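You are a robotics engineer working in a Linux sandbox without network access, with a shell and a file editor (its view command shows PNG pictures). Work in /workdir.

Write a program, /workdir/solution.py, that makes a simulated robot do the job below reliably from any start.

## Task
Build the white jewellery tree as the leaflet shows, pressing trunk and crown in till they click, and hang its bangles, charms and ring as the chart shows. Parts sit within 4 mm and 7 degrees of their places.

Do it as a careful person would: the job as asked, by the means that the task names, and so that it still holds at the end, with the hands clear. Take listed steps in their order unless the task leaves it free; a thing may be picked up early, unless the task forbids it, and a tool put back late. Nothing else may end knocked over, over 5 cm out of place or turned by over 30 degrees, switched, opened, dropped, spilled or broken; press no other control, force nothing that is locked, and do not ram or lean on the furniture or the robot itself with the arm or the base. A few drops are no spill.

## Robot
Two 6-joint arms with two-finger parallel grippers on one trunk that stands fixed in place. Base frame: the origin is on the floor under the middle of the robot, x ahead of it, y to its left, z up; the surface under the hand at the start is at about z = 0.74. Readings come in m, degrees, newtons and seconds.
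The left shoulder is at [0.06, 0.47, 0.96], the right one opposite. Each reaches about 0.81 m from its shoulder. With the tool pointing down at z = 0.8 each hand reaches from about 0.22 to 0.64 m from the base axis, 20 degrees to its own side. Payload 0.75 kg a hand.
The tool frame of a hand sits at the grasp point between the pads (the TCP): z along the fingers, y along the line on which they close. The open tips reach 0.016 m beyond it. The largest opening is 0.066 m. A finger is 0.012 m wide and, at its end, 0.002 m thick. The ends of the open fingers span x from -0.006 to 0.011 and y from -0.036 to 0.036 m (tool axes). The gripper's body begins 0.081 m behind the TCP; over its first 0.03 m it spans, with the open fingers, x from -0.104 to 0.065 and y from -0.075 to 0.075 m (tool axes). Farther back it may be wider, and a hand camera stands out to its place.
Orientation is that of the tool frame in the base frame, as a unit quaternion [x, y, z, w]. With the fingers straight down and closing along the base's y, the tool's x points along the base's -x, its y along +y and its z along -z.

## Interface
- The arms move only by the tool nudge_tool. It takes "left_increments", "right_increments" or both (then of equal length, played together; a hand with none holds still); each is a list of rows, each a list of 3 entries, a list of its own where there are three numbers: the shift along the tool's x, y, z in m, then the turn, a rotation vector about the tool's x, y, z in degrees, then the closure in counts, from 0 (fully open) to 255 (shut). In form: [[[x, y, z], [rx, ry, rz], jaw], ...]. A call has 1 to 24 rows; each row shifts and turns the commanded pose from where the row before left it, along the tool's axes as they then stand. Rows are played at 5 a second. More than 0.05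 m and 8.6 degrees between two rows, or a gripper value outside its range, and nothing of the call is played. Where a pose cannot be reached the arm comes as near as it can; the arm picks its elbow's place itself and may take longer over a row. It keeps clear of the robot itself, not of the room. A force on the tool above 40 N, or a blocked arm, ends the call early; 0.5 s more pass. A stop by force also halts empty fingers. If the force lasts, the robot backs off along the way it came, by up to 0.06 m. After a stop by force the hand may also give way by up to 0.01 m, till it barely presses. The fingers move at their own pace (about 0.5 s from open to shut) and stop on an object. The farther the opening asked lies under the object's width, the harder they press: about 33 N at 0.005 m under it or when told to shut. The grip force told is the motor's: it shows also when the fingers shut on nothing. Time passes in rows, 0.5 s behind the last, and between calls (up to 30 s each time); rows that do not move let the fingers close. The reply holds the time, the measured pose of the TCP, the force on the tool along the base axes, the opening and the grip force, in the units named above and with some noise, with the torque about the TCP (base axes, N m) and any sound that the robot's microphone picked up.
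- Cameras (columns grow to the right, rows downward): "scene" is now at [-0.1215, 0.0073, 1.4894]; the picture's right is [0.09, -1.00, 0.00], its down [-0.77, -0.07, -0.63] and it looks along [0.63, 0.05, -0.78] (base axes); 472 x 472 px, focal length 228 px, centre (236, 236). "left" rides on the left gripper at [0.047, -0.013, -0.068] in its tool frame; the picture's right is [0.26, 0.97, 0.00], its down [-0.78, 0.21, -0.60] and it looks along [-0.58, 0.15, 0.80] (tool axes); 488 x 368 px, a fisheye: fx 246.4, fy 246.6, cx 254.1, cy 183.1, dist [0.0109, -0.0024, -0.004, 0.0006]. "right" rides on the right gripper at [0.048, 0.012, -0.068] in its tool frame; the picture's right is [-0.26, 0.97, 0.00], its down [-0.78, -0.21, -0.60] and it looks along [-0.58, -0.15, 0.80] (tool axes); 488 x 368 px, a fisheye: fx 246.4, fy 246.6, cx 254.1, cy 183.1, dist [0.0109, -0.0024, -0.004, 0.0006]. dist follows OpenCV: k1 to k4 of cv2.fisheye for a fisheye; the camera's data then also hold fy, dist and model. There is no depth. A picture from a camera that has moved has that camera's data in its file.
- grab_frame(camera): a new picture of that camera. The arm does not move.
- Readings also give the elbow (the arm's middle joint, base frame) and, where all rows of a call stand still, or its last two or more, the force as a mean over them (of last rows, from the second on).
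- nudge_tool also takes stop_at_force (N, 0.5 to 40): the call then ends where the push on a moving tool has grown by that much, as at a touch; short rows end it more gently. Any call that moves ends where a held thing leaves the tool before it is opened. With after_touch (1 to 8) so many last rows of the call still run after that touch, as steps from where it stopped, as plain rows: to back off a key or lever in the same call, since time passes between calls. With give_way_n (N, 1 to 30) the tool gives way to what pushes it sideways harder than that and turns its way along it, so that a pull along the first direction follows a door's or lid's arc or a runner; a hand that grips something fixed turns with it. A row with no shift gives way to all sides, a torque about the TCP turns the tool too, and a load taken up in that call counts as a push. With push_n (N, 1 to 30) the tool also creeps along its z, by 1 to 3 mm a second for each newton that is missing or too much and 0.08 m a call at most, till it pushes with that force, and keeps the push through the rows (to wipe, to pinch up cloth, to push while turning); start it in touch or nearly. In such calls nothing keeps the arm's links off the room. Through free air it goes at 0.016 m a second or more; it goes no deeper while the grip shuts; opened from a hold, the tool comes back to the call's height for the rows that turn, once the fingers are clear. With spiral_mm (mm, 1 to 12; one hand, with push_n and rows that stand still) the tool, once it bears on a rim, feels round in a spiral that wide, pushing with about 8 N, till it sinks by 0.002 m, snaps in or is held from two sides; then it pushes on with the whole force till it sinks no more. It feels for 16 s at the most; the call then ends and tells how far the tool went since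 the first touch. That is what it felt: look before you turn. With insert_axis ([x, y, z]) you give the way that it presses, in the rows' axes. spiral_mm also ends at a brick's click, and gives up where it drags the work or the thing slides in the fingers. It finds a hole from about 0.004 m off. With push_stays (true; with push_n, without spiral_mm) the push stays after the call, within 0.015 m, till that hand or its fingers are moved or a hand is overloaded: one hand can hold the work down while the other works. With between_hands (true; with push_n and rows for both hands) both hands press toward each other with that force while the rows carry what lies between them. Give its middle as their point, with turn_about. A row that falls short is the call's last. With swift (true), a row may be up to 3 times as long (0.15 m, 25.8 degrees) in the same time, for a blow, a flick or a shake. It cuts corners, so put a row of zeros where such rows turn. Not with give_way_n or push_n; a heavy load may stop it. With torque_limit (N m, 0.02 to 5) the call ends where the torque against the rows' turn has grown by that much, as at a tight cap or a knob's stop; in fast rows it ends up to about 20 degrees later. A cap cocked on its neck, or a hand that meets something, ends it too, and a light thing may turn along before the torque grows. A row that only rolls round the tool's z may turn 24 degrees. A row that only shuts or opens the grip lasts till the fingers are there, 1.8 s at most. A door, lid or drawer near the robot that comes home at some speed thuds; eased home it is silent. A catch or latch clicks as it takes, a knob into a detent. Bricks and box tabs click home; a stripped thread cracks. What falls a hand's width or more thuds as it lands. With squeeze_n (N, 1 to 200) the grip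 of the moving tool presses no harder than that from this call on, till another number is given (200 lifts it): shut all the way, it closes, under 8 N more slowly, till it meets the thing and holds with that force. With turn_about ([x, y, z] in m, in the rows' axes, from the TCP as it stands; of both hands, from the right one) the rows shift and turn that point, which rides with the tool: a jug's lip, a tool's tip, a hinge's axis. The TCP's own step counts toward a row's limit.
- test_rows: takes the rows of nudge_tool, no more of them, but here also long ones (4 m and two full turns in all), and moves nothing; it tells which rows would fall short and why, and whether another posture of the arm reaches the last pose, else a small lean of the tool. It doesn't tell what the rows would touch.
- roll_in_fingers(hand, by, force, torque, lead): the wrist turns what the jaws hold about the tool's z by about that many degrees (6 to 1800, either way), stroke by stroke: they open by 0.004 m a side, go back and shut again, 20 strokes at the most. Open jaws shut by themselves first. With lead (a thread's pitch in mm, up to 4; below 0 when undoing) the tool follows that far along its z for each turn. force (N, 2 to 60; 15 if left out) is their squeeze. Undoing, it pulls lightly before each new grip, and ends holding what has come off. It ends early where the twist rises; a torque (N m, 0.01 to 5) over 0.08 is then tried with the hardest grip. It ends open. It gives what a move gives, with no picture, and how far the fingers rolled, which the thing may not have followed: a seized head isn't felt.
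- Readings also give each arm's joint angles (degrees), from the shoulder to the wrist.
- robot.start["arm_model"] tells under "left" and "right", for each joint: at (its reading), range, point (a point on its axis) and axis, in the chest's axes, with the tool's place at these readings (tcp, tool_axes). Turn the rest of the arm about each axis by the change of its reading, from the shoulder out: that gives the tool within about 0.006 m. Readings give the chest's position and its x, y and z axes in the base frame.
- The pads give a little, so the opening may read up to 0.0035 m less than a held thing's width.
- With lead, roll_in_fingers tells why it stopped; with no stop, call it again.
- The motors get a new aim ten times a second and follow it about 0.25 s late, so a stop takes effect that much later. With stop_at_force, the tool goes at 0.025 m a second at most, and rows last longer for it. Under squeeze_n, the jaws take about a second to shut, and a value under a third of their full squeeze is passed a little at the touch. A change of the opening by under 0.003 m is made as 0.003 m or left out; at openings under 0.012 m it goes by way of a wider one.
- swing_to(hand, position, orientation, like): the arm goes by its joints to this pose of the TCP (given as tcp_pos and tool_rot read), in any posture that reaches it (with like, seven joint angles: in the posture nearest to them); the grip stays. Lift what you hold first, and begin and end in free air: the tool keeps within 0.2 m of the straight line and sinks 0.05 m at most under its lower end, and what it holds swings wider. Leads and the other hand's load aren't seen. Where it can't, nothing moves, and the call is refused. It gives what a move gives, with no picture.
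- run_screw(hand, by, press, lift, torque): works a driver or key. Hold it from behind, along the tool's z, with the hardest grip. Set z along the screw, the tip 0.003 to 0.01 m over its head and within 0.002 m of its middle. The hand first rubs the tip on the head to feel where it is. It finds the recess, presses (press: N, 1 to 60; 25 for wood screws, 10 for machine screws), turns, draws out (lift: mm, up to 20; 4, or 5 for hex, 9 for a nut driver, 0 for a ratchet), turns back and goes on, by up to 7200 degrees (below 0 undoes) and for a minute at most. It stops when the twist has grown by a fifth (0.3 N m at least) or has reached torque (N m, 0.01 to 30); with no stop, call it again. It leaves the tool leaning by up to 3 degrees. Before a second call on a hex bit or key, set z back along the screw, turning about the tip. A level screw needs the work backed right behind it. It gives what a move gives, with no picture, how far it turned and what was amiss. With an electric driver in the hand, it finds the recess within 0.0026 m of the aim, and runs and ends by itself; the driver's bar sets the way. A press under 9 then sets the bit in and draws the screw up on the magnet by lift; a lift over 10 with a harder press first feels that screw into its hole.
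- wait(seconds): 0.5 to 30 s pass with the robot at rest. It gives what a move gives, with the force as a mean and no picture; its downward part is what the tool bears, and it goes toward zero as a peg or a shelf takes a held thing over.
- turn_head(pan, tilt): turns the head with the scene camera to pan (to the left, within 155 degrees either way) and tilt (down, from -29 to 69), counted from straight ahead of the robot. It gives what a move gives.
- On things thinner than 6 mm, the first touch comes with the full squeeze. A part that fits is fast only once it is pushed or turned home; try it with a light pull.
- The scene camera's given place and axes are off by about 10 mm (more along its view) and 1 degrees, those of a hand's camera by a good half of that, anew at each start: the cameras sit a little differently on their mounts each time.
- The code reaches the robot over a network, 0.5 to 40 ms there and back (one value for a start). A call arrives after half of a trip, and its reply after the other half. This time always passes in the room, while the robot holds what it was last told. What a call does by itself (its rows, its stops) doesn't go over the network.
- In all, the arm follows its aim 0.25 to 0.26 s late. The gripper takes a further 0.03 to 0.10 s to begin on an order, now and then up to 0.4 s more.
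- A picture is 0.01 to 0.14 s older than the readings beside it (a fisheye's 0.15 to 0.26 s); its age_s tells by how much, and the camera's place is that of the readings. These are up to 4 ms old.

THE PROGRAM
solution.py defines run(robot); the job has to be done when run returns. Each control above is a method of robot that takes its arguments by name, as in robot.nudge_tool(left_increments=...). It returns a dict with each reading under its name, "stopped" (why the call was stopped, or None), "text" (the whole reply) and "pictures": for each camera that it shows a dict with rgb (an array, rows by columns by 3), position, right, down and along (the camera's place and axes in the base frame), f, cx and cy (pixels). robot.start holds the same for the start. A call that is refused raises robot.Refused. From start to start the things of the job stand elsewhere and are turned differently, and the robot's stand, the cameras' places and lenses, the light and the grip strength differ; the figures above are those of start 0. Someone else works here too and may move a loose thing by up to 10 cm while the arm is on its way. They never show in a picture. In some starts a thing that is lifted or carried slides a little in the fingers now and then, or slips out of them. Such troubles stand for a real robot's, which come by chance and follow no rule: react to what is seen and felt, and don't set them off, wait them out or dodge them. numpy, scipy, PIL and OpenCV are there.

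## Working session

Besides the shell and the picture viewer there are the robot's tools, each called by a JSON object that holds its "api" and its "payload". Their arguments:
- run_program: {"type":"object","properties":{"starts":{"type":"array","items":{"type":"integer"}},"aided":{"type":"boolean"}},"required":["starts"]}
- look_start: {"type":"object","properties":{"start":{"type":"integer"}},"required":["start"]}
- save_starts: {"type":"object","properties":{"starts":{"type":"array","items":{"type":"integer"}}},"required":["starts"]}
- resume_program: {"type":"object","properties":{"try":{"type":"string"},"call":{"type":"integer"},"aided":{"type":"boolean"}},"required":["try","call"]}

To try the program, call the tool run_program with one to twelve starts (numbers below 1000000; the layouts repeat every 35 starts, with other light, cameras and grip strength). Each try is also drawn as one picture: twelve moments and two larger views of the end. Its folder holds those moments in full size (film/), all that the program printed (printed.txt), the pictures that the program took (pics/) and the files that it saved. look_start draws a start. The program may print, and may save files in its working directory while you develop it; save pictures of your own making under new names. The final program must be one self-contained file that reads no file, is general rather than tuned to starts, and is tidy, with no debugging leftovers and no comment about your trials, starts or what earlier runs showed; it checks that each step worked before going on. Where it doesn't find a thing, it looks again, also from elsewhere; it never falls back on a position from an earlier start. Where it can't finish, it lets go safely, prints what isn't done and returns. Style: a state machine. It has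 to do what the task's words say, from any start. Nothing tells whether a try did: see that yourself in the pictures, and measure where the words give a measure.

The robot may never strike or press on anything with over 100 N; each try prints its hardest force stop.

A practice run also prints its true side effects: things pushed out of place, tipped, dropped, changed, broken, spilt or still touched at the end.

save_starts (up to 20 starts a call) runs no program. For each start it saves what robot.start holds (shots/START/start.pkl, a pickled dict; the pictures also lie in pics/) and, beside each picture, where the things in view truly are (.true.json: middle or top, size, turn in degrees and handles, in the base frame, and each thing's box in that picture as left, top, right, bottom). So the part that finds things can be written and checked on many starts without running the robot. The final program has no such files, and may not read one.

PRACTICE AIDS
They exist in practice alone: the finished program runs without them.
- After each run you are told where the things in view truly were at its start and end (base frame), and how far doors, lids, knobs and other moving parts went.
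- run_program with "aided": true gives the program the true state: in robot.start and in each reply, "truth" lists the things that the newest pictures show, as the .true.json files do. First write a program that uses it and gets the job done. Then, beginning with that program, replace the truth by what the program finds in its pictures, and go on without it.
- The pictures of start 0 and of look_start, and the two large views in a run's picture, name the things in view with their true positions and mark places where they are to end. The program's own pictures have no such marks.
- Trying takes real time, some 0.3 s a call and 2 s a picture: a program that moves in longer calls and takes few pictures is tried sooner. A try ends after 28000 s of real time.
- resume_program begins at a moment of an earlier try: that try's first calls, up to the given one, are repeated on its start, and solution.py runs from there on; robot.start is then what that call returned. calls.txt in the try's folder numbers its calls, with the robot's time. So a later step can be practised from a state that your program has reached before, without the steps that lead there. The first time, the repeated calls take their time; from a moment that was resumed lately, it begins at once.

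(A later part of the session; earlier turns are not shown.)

```bash
cd /workdir; cat src/job.py
```

```text
# ---------------------------------------------------------------- the job

State = enum.Enum("State", "BEGIN SURVEY CHOOSE FIND PICK DRAW INSPECT HAND_OVER BRING INSERT PRESS HANG "
                           "RELEASE VERIFY RECOVER SET_DOWN REVIEW FINISH END")
MOST_SETBACKS, MOST_HANDOVERS, MOST_REVIEWS, MOST_ROUNDS = 8, 6, 8, 4


class Job:
    """The state machine. Each state is a method that gives the next state or raises a Setback."""

    def __init__(self, robot):
        self.scene, self.state, self.failed = Scene(robot), State.BEGIN, None
        self.part = self.grasp = self.turn = self.hold = self.last_place = self.mouth = None
        self.setbacks = self.handovers = self.reviews = 0
        self.shunned, self.early, self.shaken, self.reviewed = [], False, False, False

    def run(self):
        while self.state is not State.END:
            dev.checkpoint(self)
            try:
                self.state = getattr(self, self.state.name.lower())()
            except Setback as setback:
                print(f"{self.state.name.lower()}: {setback}")
                dev.note("SETBACK", self.state.name, setback)
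                self.setbacks += 1
                self.failed = self.failed if self.state is State.RECOVER else self.state
                self.state = State.RECOVER if self.setbacks < 2 * MOST_SETBACKS else State.END
        undone = [part.name for part in self.scene.parts if not part.placed]
        print("Not in place: " + ", ".join(undone) if undone else "The tree is built and hung.")

    # Getting to know the table

    def begin(self):
        scene = self.scene
        for arm in scene.arms:
            arm.ease()
            arm.travel([PARKED], stay=True)
        view = scene.picture("scene")
        if not find_tray(scene, view):
            scene.arms[0].call(scene.robot.turn_head, pan=(0, 15, -15)[self.setbacks % 3], tilt=50)
            raise Setback("the tray is not in sight")
        dev.note("tray", scene.tray.T[:3, 3] * 1e3)
        view.set_balance(np.median(white_samples(view, scene.foot) + [np.ones(3)], 0))
        find_signs(scene, view)
        for arm in scene.arms:
            arm.travel([rad([0, 8 - 4 * self.setbacks, 90, 0, 92, 0])], stay=True)
            if not find_mount(scene, arm):
                raise Setback(f"the {arm.hand} camera does not show its fingers")
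            dev.note("mount", twist(inv(MOUNT[arm.hand]) @ arm.mount) * U)
        for part in scene.parts:
            part.found = part.presume_in_slot(scene.tray)
        return State.SURVEY

    def survey(self):
        scene = self.scene
        box = scene.tray.T[:3, 3] + WORKTOP + OUTSKIRTS * (self.failed is State.SURVEY and self.setbacks > 1)
        views = scan(scene, box, 0.26)
        dev.note("views", len(views), [arm.balance for arm in scene.arms])
        if self.part:
            rebase(scene, views)
        for sign in scene.signs:
            refit(scene, views, sign.doubt((20, 12, 0), (0, 0, 7)))
        for part in scene.parts:
            least = part.least_share + 0.06 if part is self.part else part.least_share if part.peg else 0.19
            if not part.placed:
                expected = part.found and part is not self.part or part.presume_in_slot(scene.tray)
                part.found = expected and refit(scene, views, part.doubt(1, 2), least) > 0
        hunt(scene, views, box)
        if self.part and not self.part.found:
            raise Setback(f"the {self.part.name} is nowhere to be seen")
        return State.FIND if self.part else State.CHOOSE

    # One part after the other

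    def choose(self):
        """Take the next part in the leaflet's order, but first move aside any that it would shut in."""
        scene = self.scene
        self.setbacks, self.shunned, self.grasp, self.last_place = 0, [], None, None
        if scene.misfits > 2:
            rebase(scene)
        if self.shaken and self.reviews < MOST_REVIEWS:
            self.part = None
            return State.REVIEW
        waiting = [part for part in scene.parts if not part.placed and part.times_given_up < MOST_ROUNDS]
        for part in waiting:
            part.support, part.seat = part.home
        due = min((part for part in waiting if part.support is scene.foot or part.support.placed),
                  key=lambda part: max(part.times_given_up - 2 * bool(part.peg), 0), default=None)
        shut_in = (part for part in waiting if due and due.peg and part is not due and part.found and not part.parent
                   and not part.times_given_up and part.middle[0] > scene.foot.T[0, 3] - 0.08
                   and any(Planner(scene, part, (), lenience).shut_in_by(due) for lenience in mm(0, 2.5)))
        self.part = next(shut_in, due)
        self.early = self.part is not due
        if self.part is None:
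            return State.FINISH if self.reviewed or self.reviews >= MOST_REVIEWS else State.REVIEW
        self.reviewed = False
        return State.PICK if self.part.found and self.part.parent is scene.tray else State.FIND

    def find(self):
        part, arm = self.part, self.holder
        self.seek()
        if not arm:
            return State.PICK if part.found else State.SURVEY
        if not part.found:
            part.parent, part.local, part.found = arm.tool, inv(self.grasp["T"]), True
            return State.SET_DOWN
        self.note_hold(arm)
        return State.INSPECT

    def pick(self):
        part, self.handovers = self.part, 0
        for planner in map(self.planner, mm(0, 1.5, 3, 5)):
            part.support, part.seat = part.home
            choice = not self.early and planner.first_grasp() or planner.divert() and planner.first_grasp()
            if choice:
                break
        else:
            self.setbacks += 3
            raise Setback(f"no hand can take the {part.name}")
        dev.note("plan", choice[0].hand, dev.cost, planner.lenience, "home" if part.homeward else part.seat[:3, 3] * 1e3)
        lifts, mouth = planner.lifts(), part.T[2, 3] if part.stands else None
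        self.take(*choice)
        self.holder.way_out, self.mouth = [shifted(self.holder.tool.T, lift) for lift in lifts], mouth
        return State.DRAW

    def draw(self):
        """Bring the held part into free air. A peg is eased out of its socket, where it would jam."""
        part, arm = self.part, self.holder
        start, tip, moves = arm.tool.T, apply(part.local, -part.peg * EZ), [np.zeros(3)]
        while self.mouth and apply(arm.tool.T, tip)[2] < self.mouth + 0.001:
            if len(moves) > 7 and moves[-1][2] - moves[-8][2] < 0.002:
                if apply(arm.tool.T, tip)[2] > self.mouth - 0.006:
                    break
                part.attach(None)
                self.let_go(arm)
                raise Setback(f"the {part.name} does not come out")
            slow = len(moves) > 1 and moves[-1][2] - moves[-2][2] < 0.0015
            arm.correct(shifted(start, moves[-1] * [-0.7, -0.7, 1] + 0.005 * EZ), tip, 0.001 * slow)
            moves.append(apply(arm.tool.T, tip) - apply(start, tip))
            dev.note("drawn", (apply(arm.tool.T, tip) - apply(start, tip)) * 1e3, "%.1f" % gap(start, arm.tool.T)[1], arm.reply[arm.hand + "_contact_force"])
        self.mouth = None
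        arm.withdraw()
        dev.note("rose", (arm.tool.T - start)[:3, 3] * 1e3, arm.reply[arm.hand + "_contact_force"])
        return State.INSPECT

    def inspect(self):
        """Hold the part up to the other hand's camera, to see just how it sits in the fingers."""
        scene, part, arm = self.scene, self.part, self.holder
        sights = part.telling_sights()
        scene.move(arm, self.planner(0).showing_place(arm, sights))
        scene.take_post(arm.other, part.marks, 0.13,
                        lambda lines: 7 * np.arccos((lines @ part.T[:3, :3] @ sights.T).max(1)) + lines[:, 2])
        self.check_hold(slip=3, unsure=part.hides_turn)
        self.note_hold(arm)
        cost = self.planner(0.003).placing(arm, present_grasp(arm))[0][0]
        dev.note("place cost %.1f" % cost)
        return State.BRING if cost < 25 + 5 * max(self.handovers - 2, 0) else State.HAND_OVER

    def hand_over(self):
        scene, giver = self.scene, self.holder
        self.handovers += 1
        cost, grasp, joints = self.planner(0.001).passing(giver, present_grasp(giver)[0])
        if not joints or self.handovers > MOST_HANDOVERS:
            self.handovers, planner = MOST_HANDOVERS - 2, self.planner(0.003)
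            if planner.placing(giver, present_grasp(giver))[0][0] < 60:
                return State.BRING
            return State.INSPECT if self.part.homeward and planner.divert() else State.SET_DOWN
        dev.note("pass", "%.1f" % cost, *deg(joints).round())
        scene.move(giver, joints[0])
        self.take(giver.other, grasp, joints[1])
        self.let_go(giver)
        return State.INSPECT

    def bring(self):
        scene, part, arm = self.scene, self.part, self.holder
        cost, form, q = self.planner(0.003).placing(arm, present_grasp(arm))
        self.turn = inv(part.goal) @ form[0]
        first = self.tool_for(part.way[0])
        scene.move(arm, arm.follow([blend(self.tool_for(part.way[-1]), first, s) for s in (0.3, 0.6, 1)], q[0])[-1])
        own, across = unit(part.goal[:3, 3] - arm.camera()[:3, 3]), arm.tool.T[:3, 1] * (not part.peg)
        stops = part.goal[:3, 3] + part.way @ part.support.T[:3, :3].T + 0.004 * EZ
        points = np.vstack([np.resize(stops, (18, 3)), part.marks])
        tools = [self.tool_for(offset) for a, b in itertools.pairwise(part.way[::-1]) for offset in (a, (a + b) / 2)]
        coming = arm.follow(tools + [backed(tools[0], back) for back in (STANDOFF / 2, STANDOFF)])

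        def dislike(sights):
            return 5 * np.abs(sights[:, :2] @ unit(own[:2])) + 6 * np.abs(sights[:, 2] + 0.45) + 4 * (1 - np.abs(sights @ across))

        scene.take_post(arm.other, points, 0.11 if part.peg else 0.15, dislike, 0, coming)
        return State.INSERT if part.peg else State.HANG

    def insert(self):
        part, arm = self.part, self.holder
        arm.heard_click, arm.way_out, heights, tip = False, [arm.tool.T], [], -part.peg * EZ
        for step in range(40):
            self.check_approach()
            *aside, height = self.offset()
            depth, tilt = part.peg - height, gap(part.T, part.goal @ self.turn)[1]
            dev.note("at", self.offset() * 1e3, "tilt %.1f" % tilt, arm.reply[arm.hand + "_contact_force"][2], arm.urge[1])
            balks = sum(earlier - height < 0.0008 for earlier in heights)
            over = norm(aside) < (0.005 if depth > 0.004 else 0.003)
            self.mouth = part.goal[2, 3] if over and depth > 0 else None
            if over and height < (0.009 if part.clicks else 0.001 + 0.0005 * min(balks, 3)):
                return State.PRESS if part.clicks else State.RELEASE
            if balks > 6 + 3 * (depth > 0.004) or step > 24 and depth < 0.0015:
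                break
            if depth < -0.006 or not over or depth < 0.001 and (norm(aside) > 0.002 or tilt > 3):
                arm.settle(self.tool_for((part.peg + 0.0035) * EZ), 0.0013, apply(part.T, tip))
                heights = []
                continue
            if depth < 0.003:
                aim = self.tool_for((height - 0.002) * EZ, (0, 0, 0, 3, -3, 6, -6)[balks])
            else:
                aim = shifted(blend(arm.tool.T, self.tool_for(height * EZ), 0.5), -0.003 * EZ)
            stir = (0.0013 + 0.0003 * min(balks, 3)) * (0.0002 < depth < 0.003 or balks > 0)
            arm.correct(aim, apply(part.local, tip), stir, firm=bool(depth > 0.001 or balks))
            heights += [height] * bool(depth > -0.0025)
        raise Setback(f"the {part.name} does not go in")

    def press(self):
        part, arm = self.part, self.holder
        for force in range(2, 36, 4):
            if arm.heard_click:
                return State.RELEASE
            arm.push(self.tool_for(max(self.offset()[2] - 0.004, 0) * EZ), -min(force, 30) * part.support.T[:3, 2])
            dev.note("pushed", force, self.offset() * 1e3, arm.reply[arm.hand + "_contact_force"], arm.opening)
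        arm.rest()
        self.check_approach()
        if self.offset()[2] > 0.0008:
            raise Setback(f"the {part.name} does not click")
        return State.RELEASE

    def hang(self):
        part, arm = self.part, self.holder
        for k, offset in enumerate(part.way):
            self.check_approach()
            dev.note("at", self.offset() * 1e3)
            if k or norm(self.offset() - offset) > part.slack:
                arm.way_out.insert(0, arm.tool.T)
                within = min(part.slack, 0.002) if k == len(part.way) - 1 else part.slack
                arm.glide(self.tool_for(offset), within, part.T[:3, 3], pace=0.007)
        return State.RELEASE

    def release(self):
        part, arm = self.part, self.holder
        arm.rest()
        part.attach(part.support)
        self.let_go(arm)
        turns = self.turn @ part.symmetries
        part.local = part.seat @ turns[np.trace(turns, axis1=1, axis2=2).argmax()]
        return State.VERIFY

    def verify(self):
        scene, part = self.scene, self.part
        part.doubt(*((1.5, 3) if part.peg else (4, 8)))
        if not scene.watch(part, *scene.arms) or not part.sits():
            self.seek()
        dev.note("VERIFY", part.name, part.found, part.sits(), self.offset() * 1e3, twist(inv(part.nearest_turn(part.goal)) @ part.T) * U)
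        if not part.found or part.homeward and not part.sits():
            raise Setback(f"the {part.name} does not sit in its place")
        part.placed = part.homeward
        part.times_given_up += not (part.homeward or self.early)
        return State.CHOOSE

    # When something has gone wrong, and at the end

    def recover(self):
        scene, part, holder = self.scene, self.part, self.holder
        if holder:
            holder.rest(3)
            if holder.opening < 0.3 * self.grasp["width"] - 0.0005:
                holder.held, part.found, self.last_place, self.mouth = None, False, part.middle, None
        if self.failed in (State.DRAW, State.INSERT, State.PRESS, State.HANG):
            self.shunned.append(self.grasp["T"])
        if self.holder and self.mouth:
            self.draw()
        for arm in scene.arms:
            if arm.jaw == 255 and not arm.held:
                arm.set_jaws(arm.opening + JAW_SLACK)
            arm.withdraw()
            if arm.heard_fall:
                arm.heard_fall, self.shaken, scene.misfits = False, True, 3
        spent = self.setbacks >= MOST_SETBACKS
        if part is None:
            return State.FINISH if spent else self.failed
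        if scene.misfits > 2 or self.setbacks == 3:
            rebase(scene)
        if self.holder:
            if spent or self.setbacks % 4 == 0:
                return State.SET_DOWN if spent else State.HAND_OVER
            return State.FIND if self.failed is State.INSPECT else State.INSPECT
        part.times_given_up += spent
        return State.CHOOSE if spent else State.SURVEY if self.failed is State.PICK and self.setbacks in (4, 5) else State.FIND

    def set_down(self):
        part, arm = self.part, self.holder
        joints = self.planner(0).resting_place(arm)
        if joints is None:
            raise Setback(f"there is no room to put the {part.name} down")
        self.scene.move(arm, joints)
        arm.way_out = [arm.tool.T]
        arm.glide(shifted(arm.tool.T, -LIFT), pace=0.007)
        part.attach(None)
        self.let_go(arm, shifted(arm.tool.T, LIFT))
        raise Setback(f"the {part.name} had to be put down")

    def review(self):
        scene, views = self.scene, []
        self.reviews += 1
        for arm, height in itertools.product(scene.arms, (0.05, 0.15, 0.25)):
            points = scene.foot.T[:3, 3] + grid((-0.05, 0.05), SIDE[arm.hand] * mm(0, -70, -140), (height - 0.05, height + 0.05))
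            if scene.take_post(arm, points, 0.22, lambda sights: 6 * np.abs(sights[:, 2] + 0.3) - 3 * sights[:, 0]):
                views.append(scene.look(arm))
        amiss = []
        for part in [part for part in scene.parts if part.placed and not part.clicks]:
            if not (refit(scene, views, part.doubt(1.5, 3), part.least_share) and part.sits()) and not (examine(scene, part) and part.sits()):
                amiss.append(part)
            dev.note("REVIEW", part.name, part.found, part.sits(), twist(inv(part.nearest_turn(part.goal)) @ part.T) * U)
        for part in amiss:
            part.placed = False
            if any(other.placed and other.support is part and other not in amiss for other in scene.parts):
                part.times_given_up = MOST_ROUNDS
        self.shaken, self.reviewed = False, True
        return State.CHOOSE

    def finish(self):
        for arm in self.scene.arms:
            self.scene.move(arm, PARKED)
        return State.END

    # Steps that the states share

    @property
    def holder(self):
        return next((arm for arm in self.scene.arms if arm.held), None)

    def planner(self, lenience):
        return Planner(self.scene, self.part, self.shunned, lenience)

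    def tool_for(self, offset, twisted=0):
        """The tool pose that holds the part at an offset from its place."""
        part = self.part
        return shifted(part.goal @ self.turn @ yawed(0, twisted), part.support.T[:3, :3] @ offset) @ inv(part.local)

    def offset(self):
        """How far the part, or the tip of its peg, is from its place, in the support's axes."""
        part = self.part
        return (apply(part.T, -part.peg * EZ) - apply(part.goal, -part.peg * EZ)) @ part.support.T[:3, :3]

    def seek(self):
        """Look closely at the part; if it is not there, look all around that place."""
        scene, part = self.scene, self.part
        place, self.last_place = part.middle if part.found else self.last_place, None
        if not (part.found and examine(scene, part)) and place is not None:
            box = place + ([[-0.09], [0.09]] if self.holder else [[-0.13, -0.13, TABLE - place[2]], mm(130, 130, 30)])
            hunt(scene, scan(scene, box, 0.2), box)
            part.found = part.found and examine(scene, part)

    def note_hold(self, arm):
        self.part.attach(arm.tool)
        arm.held, arm.other.held, arm.way_out, self.hold = self.part, None, [], self.part.local

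    def check_hold(self, beside=(), slip=1, unsure=False):
        """Measure the part in the hand, with both cameras. It turns about the closing axis, but hardly moves otherwise.

        An unsure part may also have any turn about its own axis.
        """
        part, pinch = self.part, self.holder.tool.T @ pose(PINCH)
        swivel = rotvec((part.local @ inv(self.hold))[:3, :3]) * EY
        part.local = pose(PINCH, rot(swivel)) @ pose(-PINCH) @ self.hold
        part.doubt(0, (0, 0, 60 * unsure)).loosen(slip * np.array([0.6, 0.35, 0.6]), slip * np.array([1, 1.8, 1]), pinch)
        for support in beside:
            support.loosen(0.15, 0.3 * (support is not self.scene.foot), support.T)
        starts = np.outer(rad([-36, -18, 18, 36] * unsure), np.r_[0, 0, 0, EZ])
        if not self.scene.watch(part, *self.scene.arms, beside=beside, starts=starts, stray=2 + 6 / slip):
            raise Setback(f"the {part.name} is not seen in the hand")
        slid = twist(pose(-PINCH) @ part.local @ inv(self.hold) @ pose(PINCH))
        dev.note("slid", slid * U)
        if norm(slid[:3]) > 0.0025 or norm(slid[3::2]) > rad(5):
            self.hold = part.local

    def check_approach(self):
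        """Measure the held part against its support."""
        part, arm = self.part, self.holder
        self.check_hold(beside=[part.support] * part.homeward)
        if part.homeward and part.support.share < 0.2:
            self.scene.misfits += 2
            raise Setback(f"the place of the {part.name} is not seen")
        if self.scene.space(arm, part, alone=True).hand_room(self.tool_for(part.way[-1])[None], arm.opening)[0] < -0.003:
            raise Setback(f"the {part.name} has turned too far in the fingers")

    def widest(self, arm, tool, width):
        """The widest opening for which there is room at a grasp."""
        tools, part = np.array([backed(tool, back) for back in (0, 0.015, 0.03)]), self.part
        openings = np.minimum(width + JAW_SLACK + mm(0, 6, 14), FULL_OPENING)
        room = np.array([[space.hand_room(tools, opening).min() for opening in openings]
                         for space in (self.scene.space(arm, part), Space(arm, part.beads, []))])
        return openings[(room >= np.minimum(room[:, :1], 0.008) - 0.0005).all(0)].max()

    def take(self, arm, grasp, q):
        scene, part = self.scene, self.part
        try:
            arm.set_jaws(self.widest(arm, part.T @ grasp["T"], grasp["width"]), rest=0)
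            scene.move(arm, arm.follow([backed(part.T @ grasp["T"], back) for back in (0.025, STANDOFF)], q)[-1])
            planned, arm.way_out = part.T @ grasp["T"], [arm.tool.T]
            for back, within in ((0.02, 0.003), (0, 0.0015)):
                if self.holder:
                    self.check_hold()
                seen = self.holder or scene.watch(part.loosen(1, 1), arm)
                lay_flat(scene, part)
                target = part.T @ grasp["T"]
                if not seen or max(np.divide(gap(planned, target), (0.008, 10))) > 1:
                    raise Setback(f"the {part.name} is not where it was")
                arm.glide(backed(target, back), within, pace=0.008)
            arm.set_jaws(0, rest=0)
            arm.rest(4)
            dev.note("grip", arm.hand, arm.opening, grasp["width"], arm.reply[arm.hand + "_grip_force"], apply(grasp["T"], mm(3, 0, 9)) * 1e3)
            if not 0.5 * grasp["width"] - 0.0012 < arm.opening < grasp["width"] + 0.004:
                raise Setback(f"the fingers have missed the {part.name}")
        except Setback:
            self.shunned.append(grasp["T"])
            raise
        self.grasp = grasp
        self.note_hold(arm)

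    def let_go(self, arm, clear=None):
        arm.held = self.mouth = None
        arm.set_jaws(self.widest(arm, arm.tool.T, arm.opening + 0.002), rest=2)
        arm.way_out = self.planner(0).way_back(arm) if clear is None else [clear]
        arm.withdraw()


def run(robot):
    Job(robot).run()
```

```bash
cd /workdir; cat exp/dev.py; for s in 68 72 73; do echo == $s; tail -n 8 runs/026_start$s/printed.txt | cut -c1-200; tail -n 4 runs/026_start$s/out.txt | cut -c1-200; done; grep -c . runs/026_start68/out.txt; grep -n "Trace\|Error" runs/026_start*/out.txt runs/026_start*/printed.txt | head
```

```text
# ================= development harness (never part of the final program)
import os, pickle, sys, time, traceback, types, glob
class Pick(pickle.Pickler):
    def persistent_id(s, o):
        if isinstance(o, (type, types.FunctionType)) and globals().get(o.__name__) is o: return ('g', o.__name__)
        if isinstance(o, (Tap, Replay)): return ('robot',)
        if isinstance(o, np.ndarray) and id(o) in dev.files: return ('pic', dev.files[id(o)][0])
    def reducer_override(s, o):
        if isinstance(o, View):
            d = {k: v for k, v in o.__dict__.items() if k not in ('rgb', '_oriented', 'depth', 'clear') and not k.startswith('_')}
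            d['depth'] = cv2.imencode('.png', np.uint16(np.clip(o.depth, 0, 9) * 1000))[1]
            d['clear'] = cv2.imencode('.png', o.clear)[1]
            return (new_view, (), d, None, None, set_view)
        return NotImplemented
def new_view(): return View.__new__(View)
def set_view(v, d):
    v.__dict__.update(d); v.depth = np.float32(cv2.imdecode(d['depth'], -1)) / 1000; v.clear = cv2.imdecode(d['clear'], -1)
    v.set_balance(v.balance)
class Unpick(pickle.Unpickler):
    def persistent_load(s, p):
        if p[0] == 'g': return globals()[p[1]]
        if p[0] == 'robot': return dev.robot
        f = p[1] if os.path.exists(p[1]) else sorted(glob.glob('/workdir/runs/*/' + os.path.basename(p[1])))[0]
        a = np.load(f); dev.keep(a, p[1]); return a
class Tap:
    def __init__(s, robot): s.r = robot; s.start = robot.start; s.Refused = robot.Refused
    def __getattr__(s, name):
        if name.startswith('__'): raise AttributeError(name)
        def call(**a):
            dev.n += 1
            try: rep = getattr(s.r, name)(**a)
            except s.Refused as e:
                dev.record(name, a, str(e)); dev.note('REFUSED', name, str(e)[:200]); raise
            dev.record(name, a, rep)
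            return rep
        return call
class Replay:
    class Refused(Exception): pass
    class End(BaseException): pass
    def __init__(s, run, n=0):
        s.f = open(run + '/log.pkl', 'rb'); s.n = n; s.start = Unpick(s.f).load()['rep']
    def __getattr__(s, name):
        if name.startswith('__'): raise AttributeError(name)
        def call(**a):
            while True:
                try: e = Unpick(s.f).load()
                except EOFError: raise s.End('end of log')
                if e['n'] > s.n and (e['name'] == name or name == 'grab_frame' or e['name'] == 'grab_frame'): break
            if e['name'] != name or a.get('camera') != e['args'].get('camera'): raise s.End('diverged at %d: %s for %s' % (e['n'], e['name'], name))
            s.n = dev.n = e['n']
            if isinstance(e['rep'], str): raise s.Refused(e['rep'])
            dev.heed(e['rep']); return e['rep']
        return call
class Dev:
    def __init__(s): s.n = 0; s.files = {}; s.out = sys.stdout; s.log = None; s.robot = None; s.clock = 0; s.truth = {}; s.dir = '/workdir/tmp/dev/'; s.t0 = time.time(); s.stop = None; s.shown = []
    def keep(s, a, f):
        import weakref
        k = id(a); s.files[k] = (f, weakref.ref(a, lambda _: s.files.pop(k, None)))
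    def heed(s, rep):
        s.clock = rep.get('clock', s.clock)
        if rep.get('truth'): s.things = rep['truth']
        for t in rep.get('truth') or []: s.truth[t['name']] = t
        extra = {k: v for k, v in rep.items() if v and not k.startswith(('left', 'right', 'chest', 'head', 'text', 'pic', 'truth', 'clock', 'taken'))}
        if extra: s.note('REPLY', str(extra)[:300])
    def record(s, name, a, rep):
        if not isinstance(rep, str):
            for c, p in rep.get('pictures', {}).items():
                f = '%s_%04d_%s.npy' % (s.tag, s.n, c); p['rgb'] = np.array(p['rgb'], np.uint8); np.save(f, p['rgb']); s.keep(p['rgb'], f)
            s.heed(rep); rep = {k: ({c: dict(p) for c, p in v.items()} if k == 'pictures' else v) for k, v in rep.items()}
        Pick(s.log).dump(dict(n=s.n, name=name, args=a, rep=rep)); s.log.flush()
    def note(s, *a): print('%4d %6.1f' % (s.n, s.clock), *a, file=s.out, flush=True)
    def show(s, views, outs, label=''):
        f = s.dir + 'v%04d_%s.jpg' % (s.n, label.replace(' ', '_')[:30]); s.shown.append(f)
        cv2.imwrite(f, np.hstack([draw(v, outs, 2, '%d %s' % (s.n, label))[:736] if v.dist is not None else draw(v, outs, 2, label)[104:840] for v in views]))
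    def checkpoint(s, job):
        if s.log:
            with open('c%04d.pkl' % s.n, 'wb') as f: Pick(f).dump((job, random.bit_generator.state, s.truth))
        if s.stop and eval(s.stop, globals(), dict(job=job, n=s.n, state=job.state.name, part=job.part.name if job.part else '')): raise Replay.End('stop')
    def cheat(s, scene):
        y = [t for t in s.truth.values() if t['name'].startswith('yellow')][0]['centre']; d = scene.tray.T[:3, 3] - [y[0] - .028, y[1] + .215, .74]
        for part in scene.parts:
            t = s.truth.get({'spur': 'ring spur', 'green ring': 'green resin ring'}.get(part.name))
            if t: part.local = yawed(t['centre'] + d - (0.0185 * EZ if part.peg else 0), t['yaw']); part.found = True; part.doubt(2, 3)
    def load(s, path):
        job, state, s.truth = Unpick(open(path, 'rb')).load(); random.bit_generator.state = state
        s.n = int(path[-8:-4])
        for p, new in zip(job.scene.parts, kit(job.scene.foot)):
            p.home = (p.home[0] if hasattr(p, 'home') else p.support), new.seat
            if not p.homeward: new.seat = p.seat
            for k, v in new.__dict__.items():
                if k in ('shape', 'slot', 'seat', 'way', 'spine', 'dip', 'length') or not hasattr(p, k): setattr(p, k, v)
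        if s.robot is not None:
            fresh = Job(s.robot)
            for old, new in zip([job, job.scene] + job.scene.arms, [fresh, fresh.scene] + fresh.scene.arms):
                for k, v in new.__dict__.items():
                    if k == 'gripper' or not hasattr(old, k): setattr(old, k, v)
        for o in job.scene.parts + [job.scene.tray, job.scene.foot] + [v.node for v in getattr(job.scene, 'views', [])]: o.__dict__.setdefault('share', 1)
        if job.__dict__.get('hold') is None: job.hold = job.part.local if job.part else None
        for arm in job.scene.arms:
            if 'balance' in arm.__dict__: arm.whites = [arm.__dict__.pop('balance')] * 200
            vs = [v for v in getattr(job.scene, 'views', []) if getattr(v, 'arm', None) is arm]
            if getattr(arm, 'field', None) is None and vs:
                import copy; f = arm.field = copy.copy(vs[0]); f.node = Node(arm.mount); f.depth = 9 * np.float32(f.clear)
                for c in arm.gripper.pieces(FULL_OPENING)[:5]: f.cover(c)
        return job
    def replay(s, run, n):
        run = glob.glob('/workdir/runs/%s*' % run)[0]; os.makedirs(s.dir, exist_ok=True); s.robot = Replay(run, n)
        return s.load('%s/c%04d.pkl' % (run, n))
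dev = Dev()
def run(robot):
    dev.out = open('out.txt', 'w'); dev.log = open('log.pkl', 'wb'); dev.dir = ''; dev.tag = 'p%08x' % np.random.default_rng().integers(1 << 32)
    dev.robot = Tap(robot); dev.stop = STOP; cv2.setNumThreads(1)
    try:
        job = dev.load(RESUME) if RESUME else None
        dev.record('start', {}, robot.start)
        job = job or Job(dev.robot)
        globals().get('experiment', Job.run)(job)
    except Replay.End: pass
    except Exception: dev.note(traceback.format_exc()); print(traceback.format_exc()[-160:])
    dev.note('end wall %.0f cpu %.0f' % (time.time() - dev.t0, time.process_time()))
== 68
insert: the medium trunk does not go in
1426 2245.0 locate heart charm blur 1.9 share 0.66 w 117 True  [ 0.   -0.1  -0.74 -0.28  2.04  0.58] [0.22 0.15 0.14 0.35 0.46 0.75] |
1426 2245.0 REVIEW heart charm True True [-0.7  -0.44 -0.67  0.05  0.28  4.73]
1426 2245.0 ===== CHOOSE  wall 3079 cpu 307 mem 244
1426 2245.0 end wall 3079 cpu 307
== 72
1525 2499.5 locate heart charm blur 1.9 share 0.80 w 165 True  [-0.03 -0.43 -0.12  0.21 -0.15  0.42] [0.12 0.09 0.13 0.38 0.5  0.39] |
1525 2499.5 REVIEW heart charm True True [ 0.47 -0.65  0.29  0.25 -0.37 -2.95]
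1525 2499.5 ===== CHOOSE  wall 3383 cpu 373 mem 231
1525 2499.5 end wall 3383 cpu 373
== 73
pick: the left arm has fallen short
draw: the short left bough does not come out
hang: the right arm is held up
The tree is built and hung.
1539 2380.4 ===== FINISH  wall 3131 cpu 281 mem 240
1542 2390.3 stay left [ -6. -20.  95.   0.  80.   0.] [ 0.01 -0.23  0.18  0.01 -0.11  0.11] [-1. -1. -1.] [-0.15 -1.45 -0.93] miss 0.8
1543 2395.2 stay right [ -6. -20.  95.   0.  80.   0.] [ 0.02  0.71 -0.87 -0.07  0.52 -0.18] [-1. -1.  1.] [-0.15 -1.45  0.12] miss 2.5
1543 2395.2 end wall 3140 cpu 281
2185
```

```bash
cd /workdir; for s in 68 72; do echo == $s; grep "VERIFY [a-z]\|SETBACK\|REVIEW [a-z]" runs/026_start$s/out.txt | cut -c1-110; done
```

```text
== 68
 137  253.9 ===== VERIFY long trunk wall 351 cpu 38 mem 237
 139  253.9 VERIFY long trunk True True [ 0.51  0.06 -0.11] [ 0.49  0.05 -0.11  0.03 -0.1  -0.02]
 211  378.6 SETBACK INSERT the medium trunk does not go in
 254  424.2 ===== VERIFY medium trunk wall 606 cpu 58 mem 237
 256  424.2 VERIFY medium trunk True True [ 0.01  0.01 -0.24] [ 0.01  0.05 -0.24 -0.15  0.01  0.2 ]
 304  501.4 ===== VERIFY short trunk wall 736 cpu 75 mem 237
 306  501.4 VERIFY short trunk True True [ 0.4  -0.09  0.04] [ 0.36  0.    0.04 -0.37 -0.14  0.28]
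 364  588.7 ===== VERIFY crown wall 884 cpu 92 mem 199
 366  588.7 VERIFY crown True True [ 0.02 -0.38  0.68] [ 0.03 -0.31  0.68 -0.27  0.04  0.1 ]
 448  726.2 ===== VERIFY long right bough wall 1068 cpu 118 mem 226
 450  726.2 VERIFY long right bough True True [-0.09  0.37 -0.15] [-0.12  0.11 -0.16 -1.91 -0.23 -0.12]
 527  824.6 ===== VERIFY long left bough wall 1225 cpu 140 mem 226
 529  824.6 VERIFY long left bough True True [ 0.4  -0.32  0.4 ] [ 0.04  0.    0.39 -1.81 -0.79 -0.03]
 621  969.8 ===== VERIFY medium right bough wall 1434 cpu 165 mem 226
 623  969.8 VERIFY medium right bough True True [-0.24  0.22  0.45] [ 0.24  0.46  0.44 -2.17 -0.29 -0.34]
 691 1066.8 ===== VERIFY medium left bough wall 1596 cpu 181 mem 226
 693 1066.8 VERIFY medium left bough True True [-0.28 -0.21  0.08] [-0.16  0.16  0.08 -1.84 -0.    0.57]
 768 1186.2 ===== VERIFY short right bough wall 1753 cpu 198 mem 226
 770 1186.2 VERIFY short right bough True True [-0.22 -0.29 -0.33] [ 0.11  0.6  -0.34 -1.6  -0.8  -0.91]
 836 1292.2 ===== VERIFY short left bough wall 1943 cpu 216 mem 226
 838 1292.2 VERIFY short left bough True True [-0.33 -0.44  0.56] [-0.32  0.12  0.55 -1.58  0.59 -0.24]
 906 1385.8 ===== VERIFY spur wall 2070 cpu 225 mem 226
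 908 1385.8 VERIFY spur True True [-0.37  0.1  -0.15] [-0.23  0.07 -0.15  0.15  0.57 -0.  ]
 956 1474.3 ===== VERIFY green ring wall 2170 cpu 235 mem 226
 958 1474.3 VERIFY green ring True True [0.57 0.83 0.25] [ 0.57  0.83  0.25  6.11 -2.06  0.1 ]
1021 1591.5 ===== VERIFY teal bangle wall 2311 cpu 245 mem 226
1023 1591.5 VERIFY teal bangle True True [-1.63  1.49 -1.13] [-1.63 -1.13 -1.49 -0.34 -0.9   0.  ]
1064 1669.5 ===== VERIFY purple bangle wall 2404 cpu 252 mem 226
1066 1669.5 VERIFY purple bangle True True [-1.9   0.17 -1.59] [-1.9  -1.59 -0.17 -1.42 -2.13 -0.02]
1128 1767.2 ===== VERIFY yellow bangle wall 2538 cpu 262 mem 226
1130 1767.2 VERIFY yellow bangle True True [ 0.69 -0.63 -0.29] [ 0.69 -0.29  0.63  0.38  4.06 -0.01]
1176 1844.1 ===== VERIFY red bangle wall 2629 cpu 270 mem 226
1178 1844.1 VERIFY red bangle True True [-0.31  1.38 -0.68] [-0.31 -0.68 -1.38 -0.91  1.38  0.03]
1240 1945.0 ===== VERIFY orange bangle wall 2755 cpu 281 mem 226
1242 1945.0 VERIFY orange bangle True True [ 0.63  1.58 -0.63] [ 0.63 -0.63 -1.58 -1.2  -3.01  0.  ]
1279 2007.5 ===== VERIFY blue bangle wall 2823 cpu 286 mem 226
1281 2007.5 VERIFY blue bangle True True [-0.25 -1.44 -0.16] [-0.25 -0.16  1.44 -0.79 -1.6  -0.  ]
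1350 2121.4 ===== VERIFY square charm wall 2958 cpu 293 mem 226
1352 2121.4 VERIFY square charm True True [-0.   -0.57 -0.35] [ 0.29 -0.35  0.49 -0.35 -2.03 -0.47]
1393 2186.7 ===== VERIFY heart charm wall 3032 cpu 299 mem 226
1395 2186.7 VERIFY heart charm True True [ 0.66 -0.32 -0.34] [-0.74 -0.34  0.07  0.42 -1.74  4.14]
1411 2219.5 REVIEW long right bough True True [-0.52  0.54  0.42 -3.11 -0.12 -0.05]
1411 2219.5 REVIEW long left bough True True [ 0.23 -0.04  0.31 -2.4   0.13 -0.07]
1411 2219.5 REVIEW medium right bough True True [-0.78  0.45  0.33 -2.37  0.25 -0.06]
1411 2219.5 REVIEW medium left bough True True [-0.08  0.14  0.69 -2.55 -0.18 -0.3 ]
1411 2219.5 REVIEW short right bough True True [-0.23  0.48  0.61 -2.42 -0.09  0.6 ]
1411 2219.5 REVIEW short left bough True True [-0.09 -0.1   0.23 -2.41  2.54  1.3 ]
1426 2245.0 REVIEW spur True False [-1.09 -0.22 -7.19 -2.17  2.26 -0.14]
1426 2245.0 REVIEW green ring True True [0.8  0.09 6.57 4.82 0.61 0.23]
1426 2245.0 REVIEW teal bangle True True [-1.2  -0.08 -1.82 -0.12  0.54 -0.  ]
1426 2245.0 REVIEW purple bangle True True [ 0.09  0.32 -0.48  0.6  -2.49  0.03]
1426 2245.0 REVIEW yellow bangle True True [ 0.43 -0.14  0.44  0.61  4.95 -0.02]
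1426 2245.0 REVIEW red bangle True True [ 0.51 -0.91 -0.87 -0.99  3.22  0.01]
1426 2245.0 REVIEW orange bangle True True [ 0.77 -0.28 -1.68 -0.16 -3.36  0.03]
1426 2245.0 REVIEW blue bangle True True [ 1.32 -0.44  1.62  0.1  -2.58  0.02]
1426 2245.0 REVIEW square charm True True [ 0.22 -0.6   1.52  0.73 -0.04 -0.02]
1426 2245.0 REVIEW heart charm True True [-0.7  -0.44 -0.67  0.05  0.28  4.73]
== 72
 108  223.6 ===== VERIFY long trunk wall 359 cpu 56 mem 226
 110  223.6 VERIFY long trunk True True [ 0.16  0.19 -0.29] [ 0.15  0.17 -0.29  0.06 -0.04 -0.38]
 188  363.9 ===== VERIFY medium trunk wall 576 cpu 87 mem 220
 190  363.9 VERIFY medium trunk True True [ 0.45  0.07 -0.02] [ 0.52  0.16 -0.02 -0.35  0.27  0.52]
 236  462.1 ===== VERIFY short trunk wall 742 cpu 116 mem 234
 238  462.1 VERIFY short trunk True True [ 0.25  0.02 -0.03] [ 0.07  0.05 -0.03 -0.11 -0.69 -0.11]
 295  561.3 ===== VERIFY crown wall 894 cpu 138 mem 184
 297  561.3 VERIFY crown True True [ 0.05 -0.12  0.81] [ 0.   -0.08  0.81 -0.14 -0.17  0.  ]
 360  656.1 ===== VERIFY spur wall 986 cpu 153 mem 184
 362  656.1 VERIFY spur True True [ 0.6  -0.96  0.66] [ 0.6  -0.94  0.66 -0.07  0.02 -0.  ]
 494  873.4 ===== VERIFY long right bough wall 1253 cpu 184 mem 229
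 496  873.4 VERIFY long right bough True True [-0.49  0.01  0.25] [ 0.29  0.29  0.24 -2.   -0.58  0.37]
 565  962.3 ===== VERIFY long left bough wall 1413 cpu 202 mem 229
 567  962.3 VERIFY long left bough True True [ 0.3  -0.11  0.35] [ 0.16  0.24  0.34 -1.81 -0.28  0.14]
 631 1087.0 ===== VERIFY green ring wall 1536 cpu 222 mem 229
 633 1087.0 VERIFY green ring True True [-0.08 -0.48  0.76] [-0.08 -0.48  0.76 -0.19 -0.92  0.  ]
 725 1234.4 ===== VERIFY medium right bough wall 1742 cpu 243 mem 229
 727 1234.4 VERIFY medium right bough True True [0.41 0.07 0.54] [-0.03  0.31  0.52 -2.16  1.21  0.36]
 786 1298.8 ===== VERIFY medium left bough wall 1885 cpu 253 mem 229
 788 1298.8 VERIFY medium left bough True True [ 0.51 -0.32  0.22] [ 0.58  0.44  0.21 -1.97 -0.09  0.47]
 933 1551.6 ===== VERIFY short right bough wall 2210 cpu 273 mem 229
 935 1551.6 VERIFY short right bough True True [ 0.13  0.82 -0.07] [-0.4  -0.23 -0.08 -1.9   0.11  0.25]
 999 1645.5 ===== VERIFY short left bough wall 2396 cpu 281 mem 229
1001 1645.5 VERIFY short left bough True True [-1.2  -0.99  0.31] [-1.74  0.    0.3  -1.86 -1.   -1.14]
1056 1712.6 ===== VERIFY spur wall 2526 cpu 292 mem 229
1058 1712.6 VERIFY spur True True [-0.56  0.19 -0.14] [-1.79  0.17 -0.19  0.07 -4.85  0.  ]
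1098 1781.6 ===== VERIFY green ring wall 2604 cpu 302 mem 229
1100 1781.6 VERIFY green ring True True [ 0.75 -0.3   0.21] [ 0.75 -0.3   0.21 -0.42  2.43 -0.  ]
1139 1856.2 ===== VERIFY teal bangle wall 2687 cpu 309 mem 229
1141 1856.2 VERIFY teal bangle True True [-0.4  -0.15 -0.66] [-0.4  -0.66  0.15 -0.66  0.12  0.  ]
1182 1933.3 ===== VERIFY purple bangle wall 2782 cpu 320 mem 229
1184 1933.3 VERIFY purple bangle True True [-5.78  4.54  3.22] [-5.78  3.22 -4.54 -2.04 -5.07  0.  ]
1250 2052.9 ===== VERIFY yellow bangle wall 2919 cpu 330 mem 229
1252 2052.9 VERIFY yellow bangle True True [ 0.49  0.45 -0.46] [ 0.49 -0.46 -0.45 -0.89  2.09 -0.  ]
1296 2119.6 ===== VERIFY red bangle wall 2995 cpu 337 mem 229
1298 2119.6 VERIFY red bangle True True [0.65 1.79 0.33] [ 0.65  0.33 -1.79  0.39 -2.43 -0.  ]
1348 2211.6 ===== VERIFY orange bangle wall 3085 cpu 343 mem 229
1350 2211.6 VERIFY orange bangle True True [-0.7  -0.07 -0.51] [-0.7  -0.51  0.07 -0.32  0.67 -0.  ]
1385 2266.2 ===== VERIFY blue bangle wall 3154 cpu 350 mem 229
1387 2266.2 VERIFY blue bangle True True [-0.28  0.61 -0.4 ] [-0.28 -0.4  -0.61 -0.72 -1.54  0.  ]
1446 2358.8 ===== VERIFY square charm wall 3254 cpu 358 mem 229
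1448 2358.8 VERIFY square charm True True [-0.36  1.07 -0.19] [-0.86 -0.19 -0.73 -0.13 -0.35  4.69]
1491 2426.6 ===== VERIFY heart charm wall 3327 cpu 365 mem 229
1493 2426.6 VERIFY heart charm True True [-0.24  0.62 -0.22] [ 0.53 -0.22  0.41  0.05 -0.21 -3.36]
1515 2473.8 REVIEW long right bough True True [ 1.19  0.49 -0.1  -2.36 -2.99 -0.69]
1515 2473.8 REVIEW long left bough True True [-0.21 -0.13  0.34 -2.41  0.17 -0.37]
1515 2473.8 REVIEW medium right bough True True [ 0.13  0.43  0.55 -2.58  0.34  0.15]
1515 2473.8 REVIEW medium left bough True True [-0.1  -0.02  0.68 -2.47 -0.36 -0.44]
1515 2473.8 REVIEW short right bough True True [ 0.38  0.27  0.81 -2.18 -0.59 -0.27]
1515 2473.8 REVIEW short left bough True True [-0.22  0.43  0.46 -2.38  0.52  0.17]
1525 2499.5 REVIEW spur True False [-0.63 -1.16 -7.19 -4.13  1.93 -0.03]
1525 2499.5 REVIEW green ring True True [ 0.87 -0.87  6.82  2.56  3.53 -0.08]
1525 2499.5 REVIEW teal bangle True True [ 0.28 -0.43  0.78 -0.19  0.01  0.  ]
1525 2499.5 REVIEW purple bangle True True [-2.04 -0.23 -3.08  1.01 -4.25  0.21]
1525 2499.5 REVIEW yellow bangle True True [ 0.65 -0.52 -0.22 -0.46  2.58 -0.01]
1525 2499.5 REVIEW red bangle True True [-0.09 -0.11 -1.15 -0.05 -1.09 -0.01]
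1525 2499.5 REVIEW orange bangle True True [ 0.18 -0.71 -0.74 -0.95  2.94 -0.  ]
1525 2499.5 REVIEW blue bangle True True [-0.84 -0.6  -0.79  0.09 -0.65  0.01]
1525 2499.5 REVIEW square charm True True [-0.04 -0.74 -0.64 -0.11  0.98  2.18]
1525 2499.5 REVIEW heart charm True True [ 0.47 -0.65  0.29  0.25 -0.37 -2.95]
```

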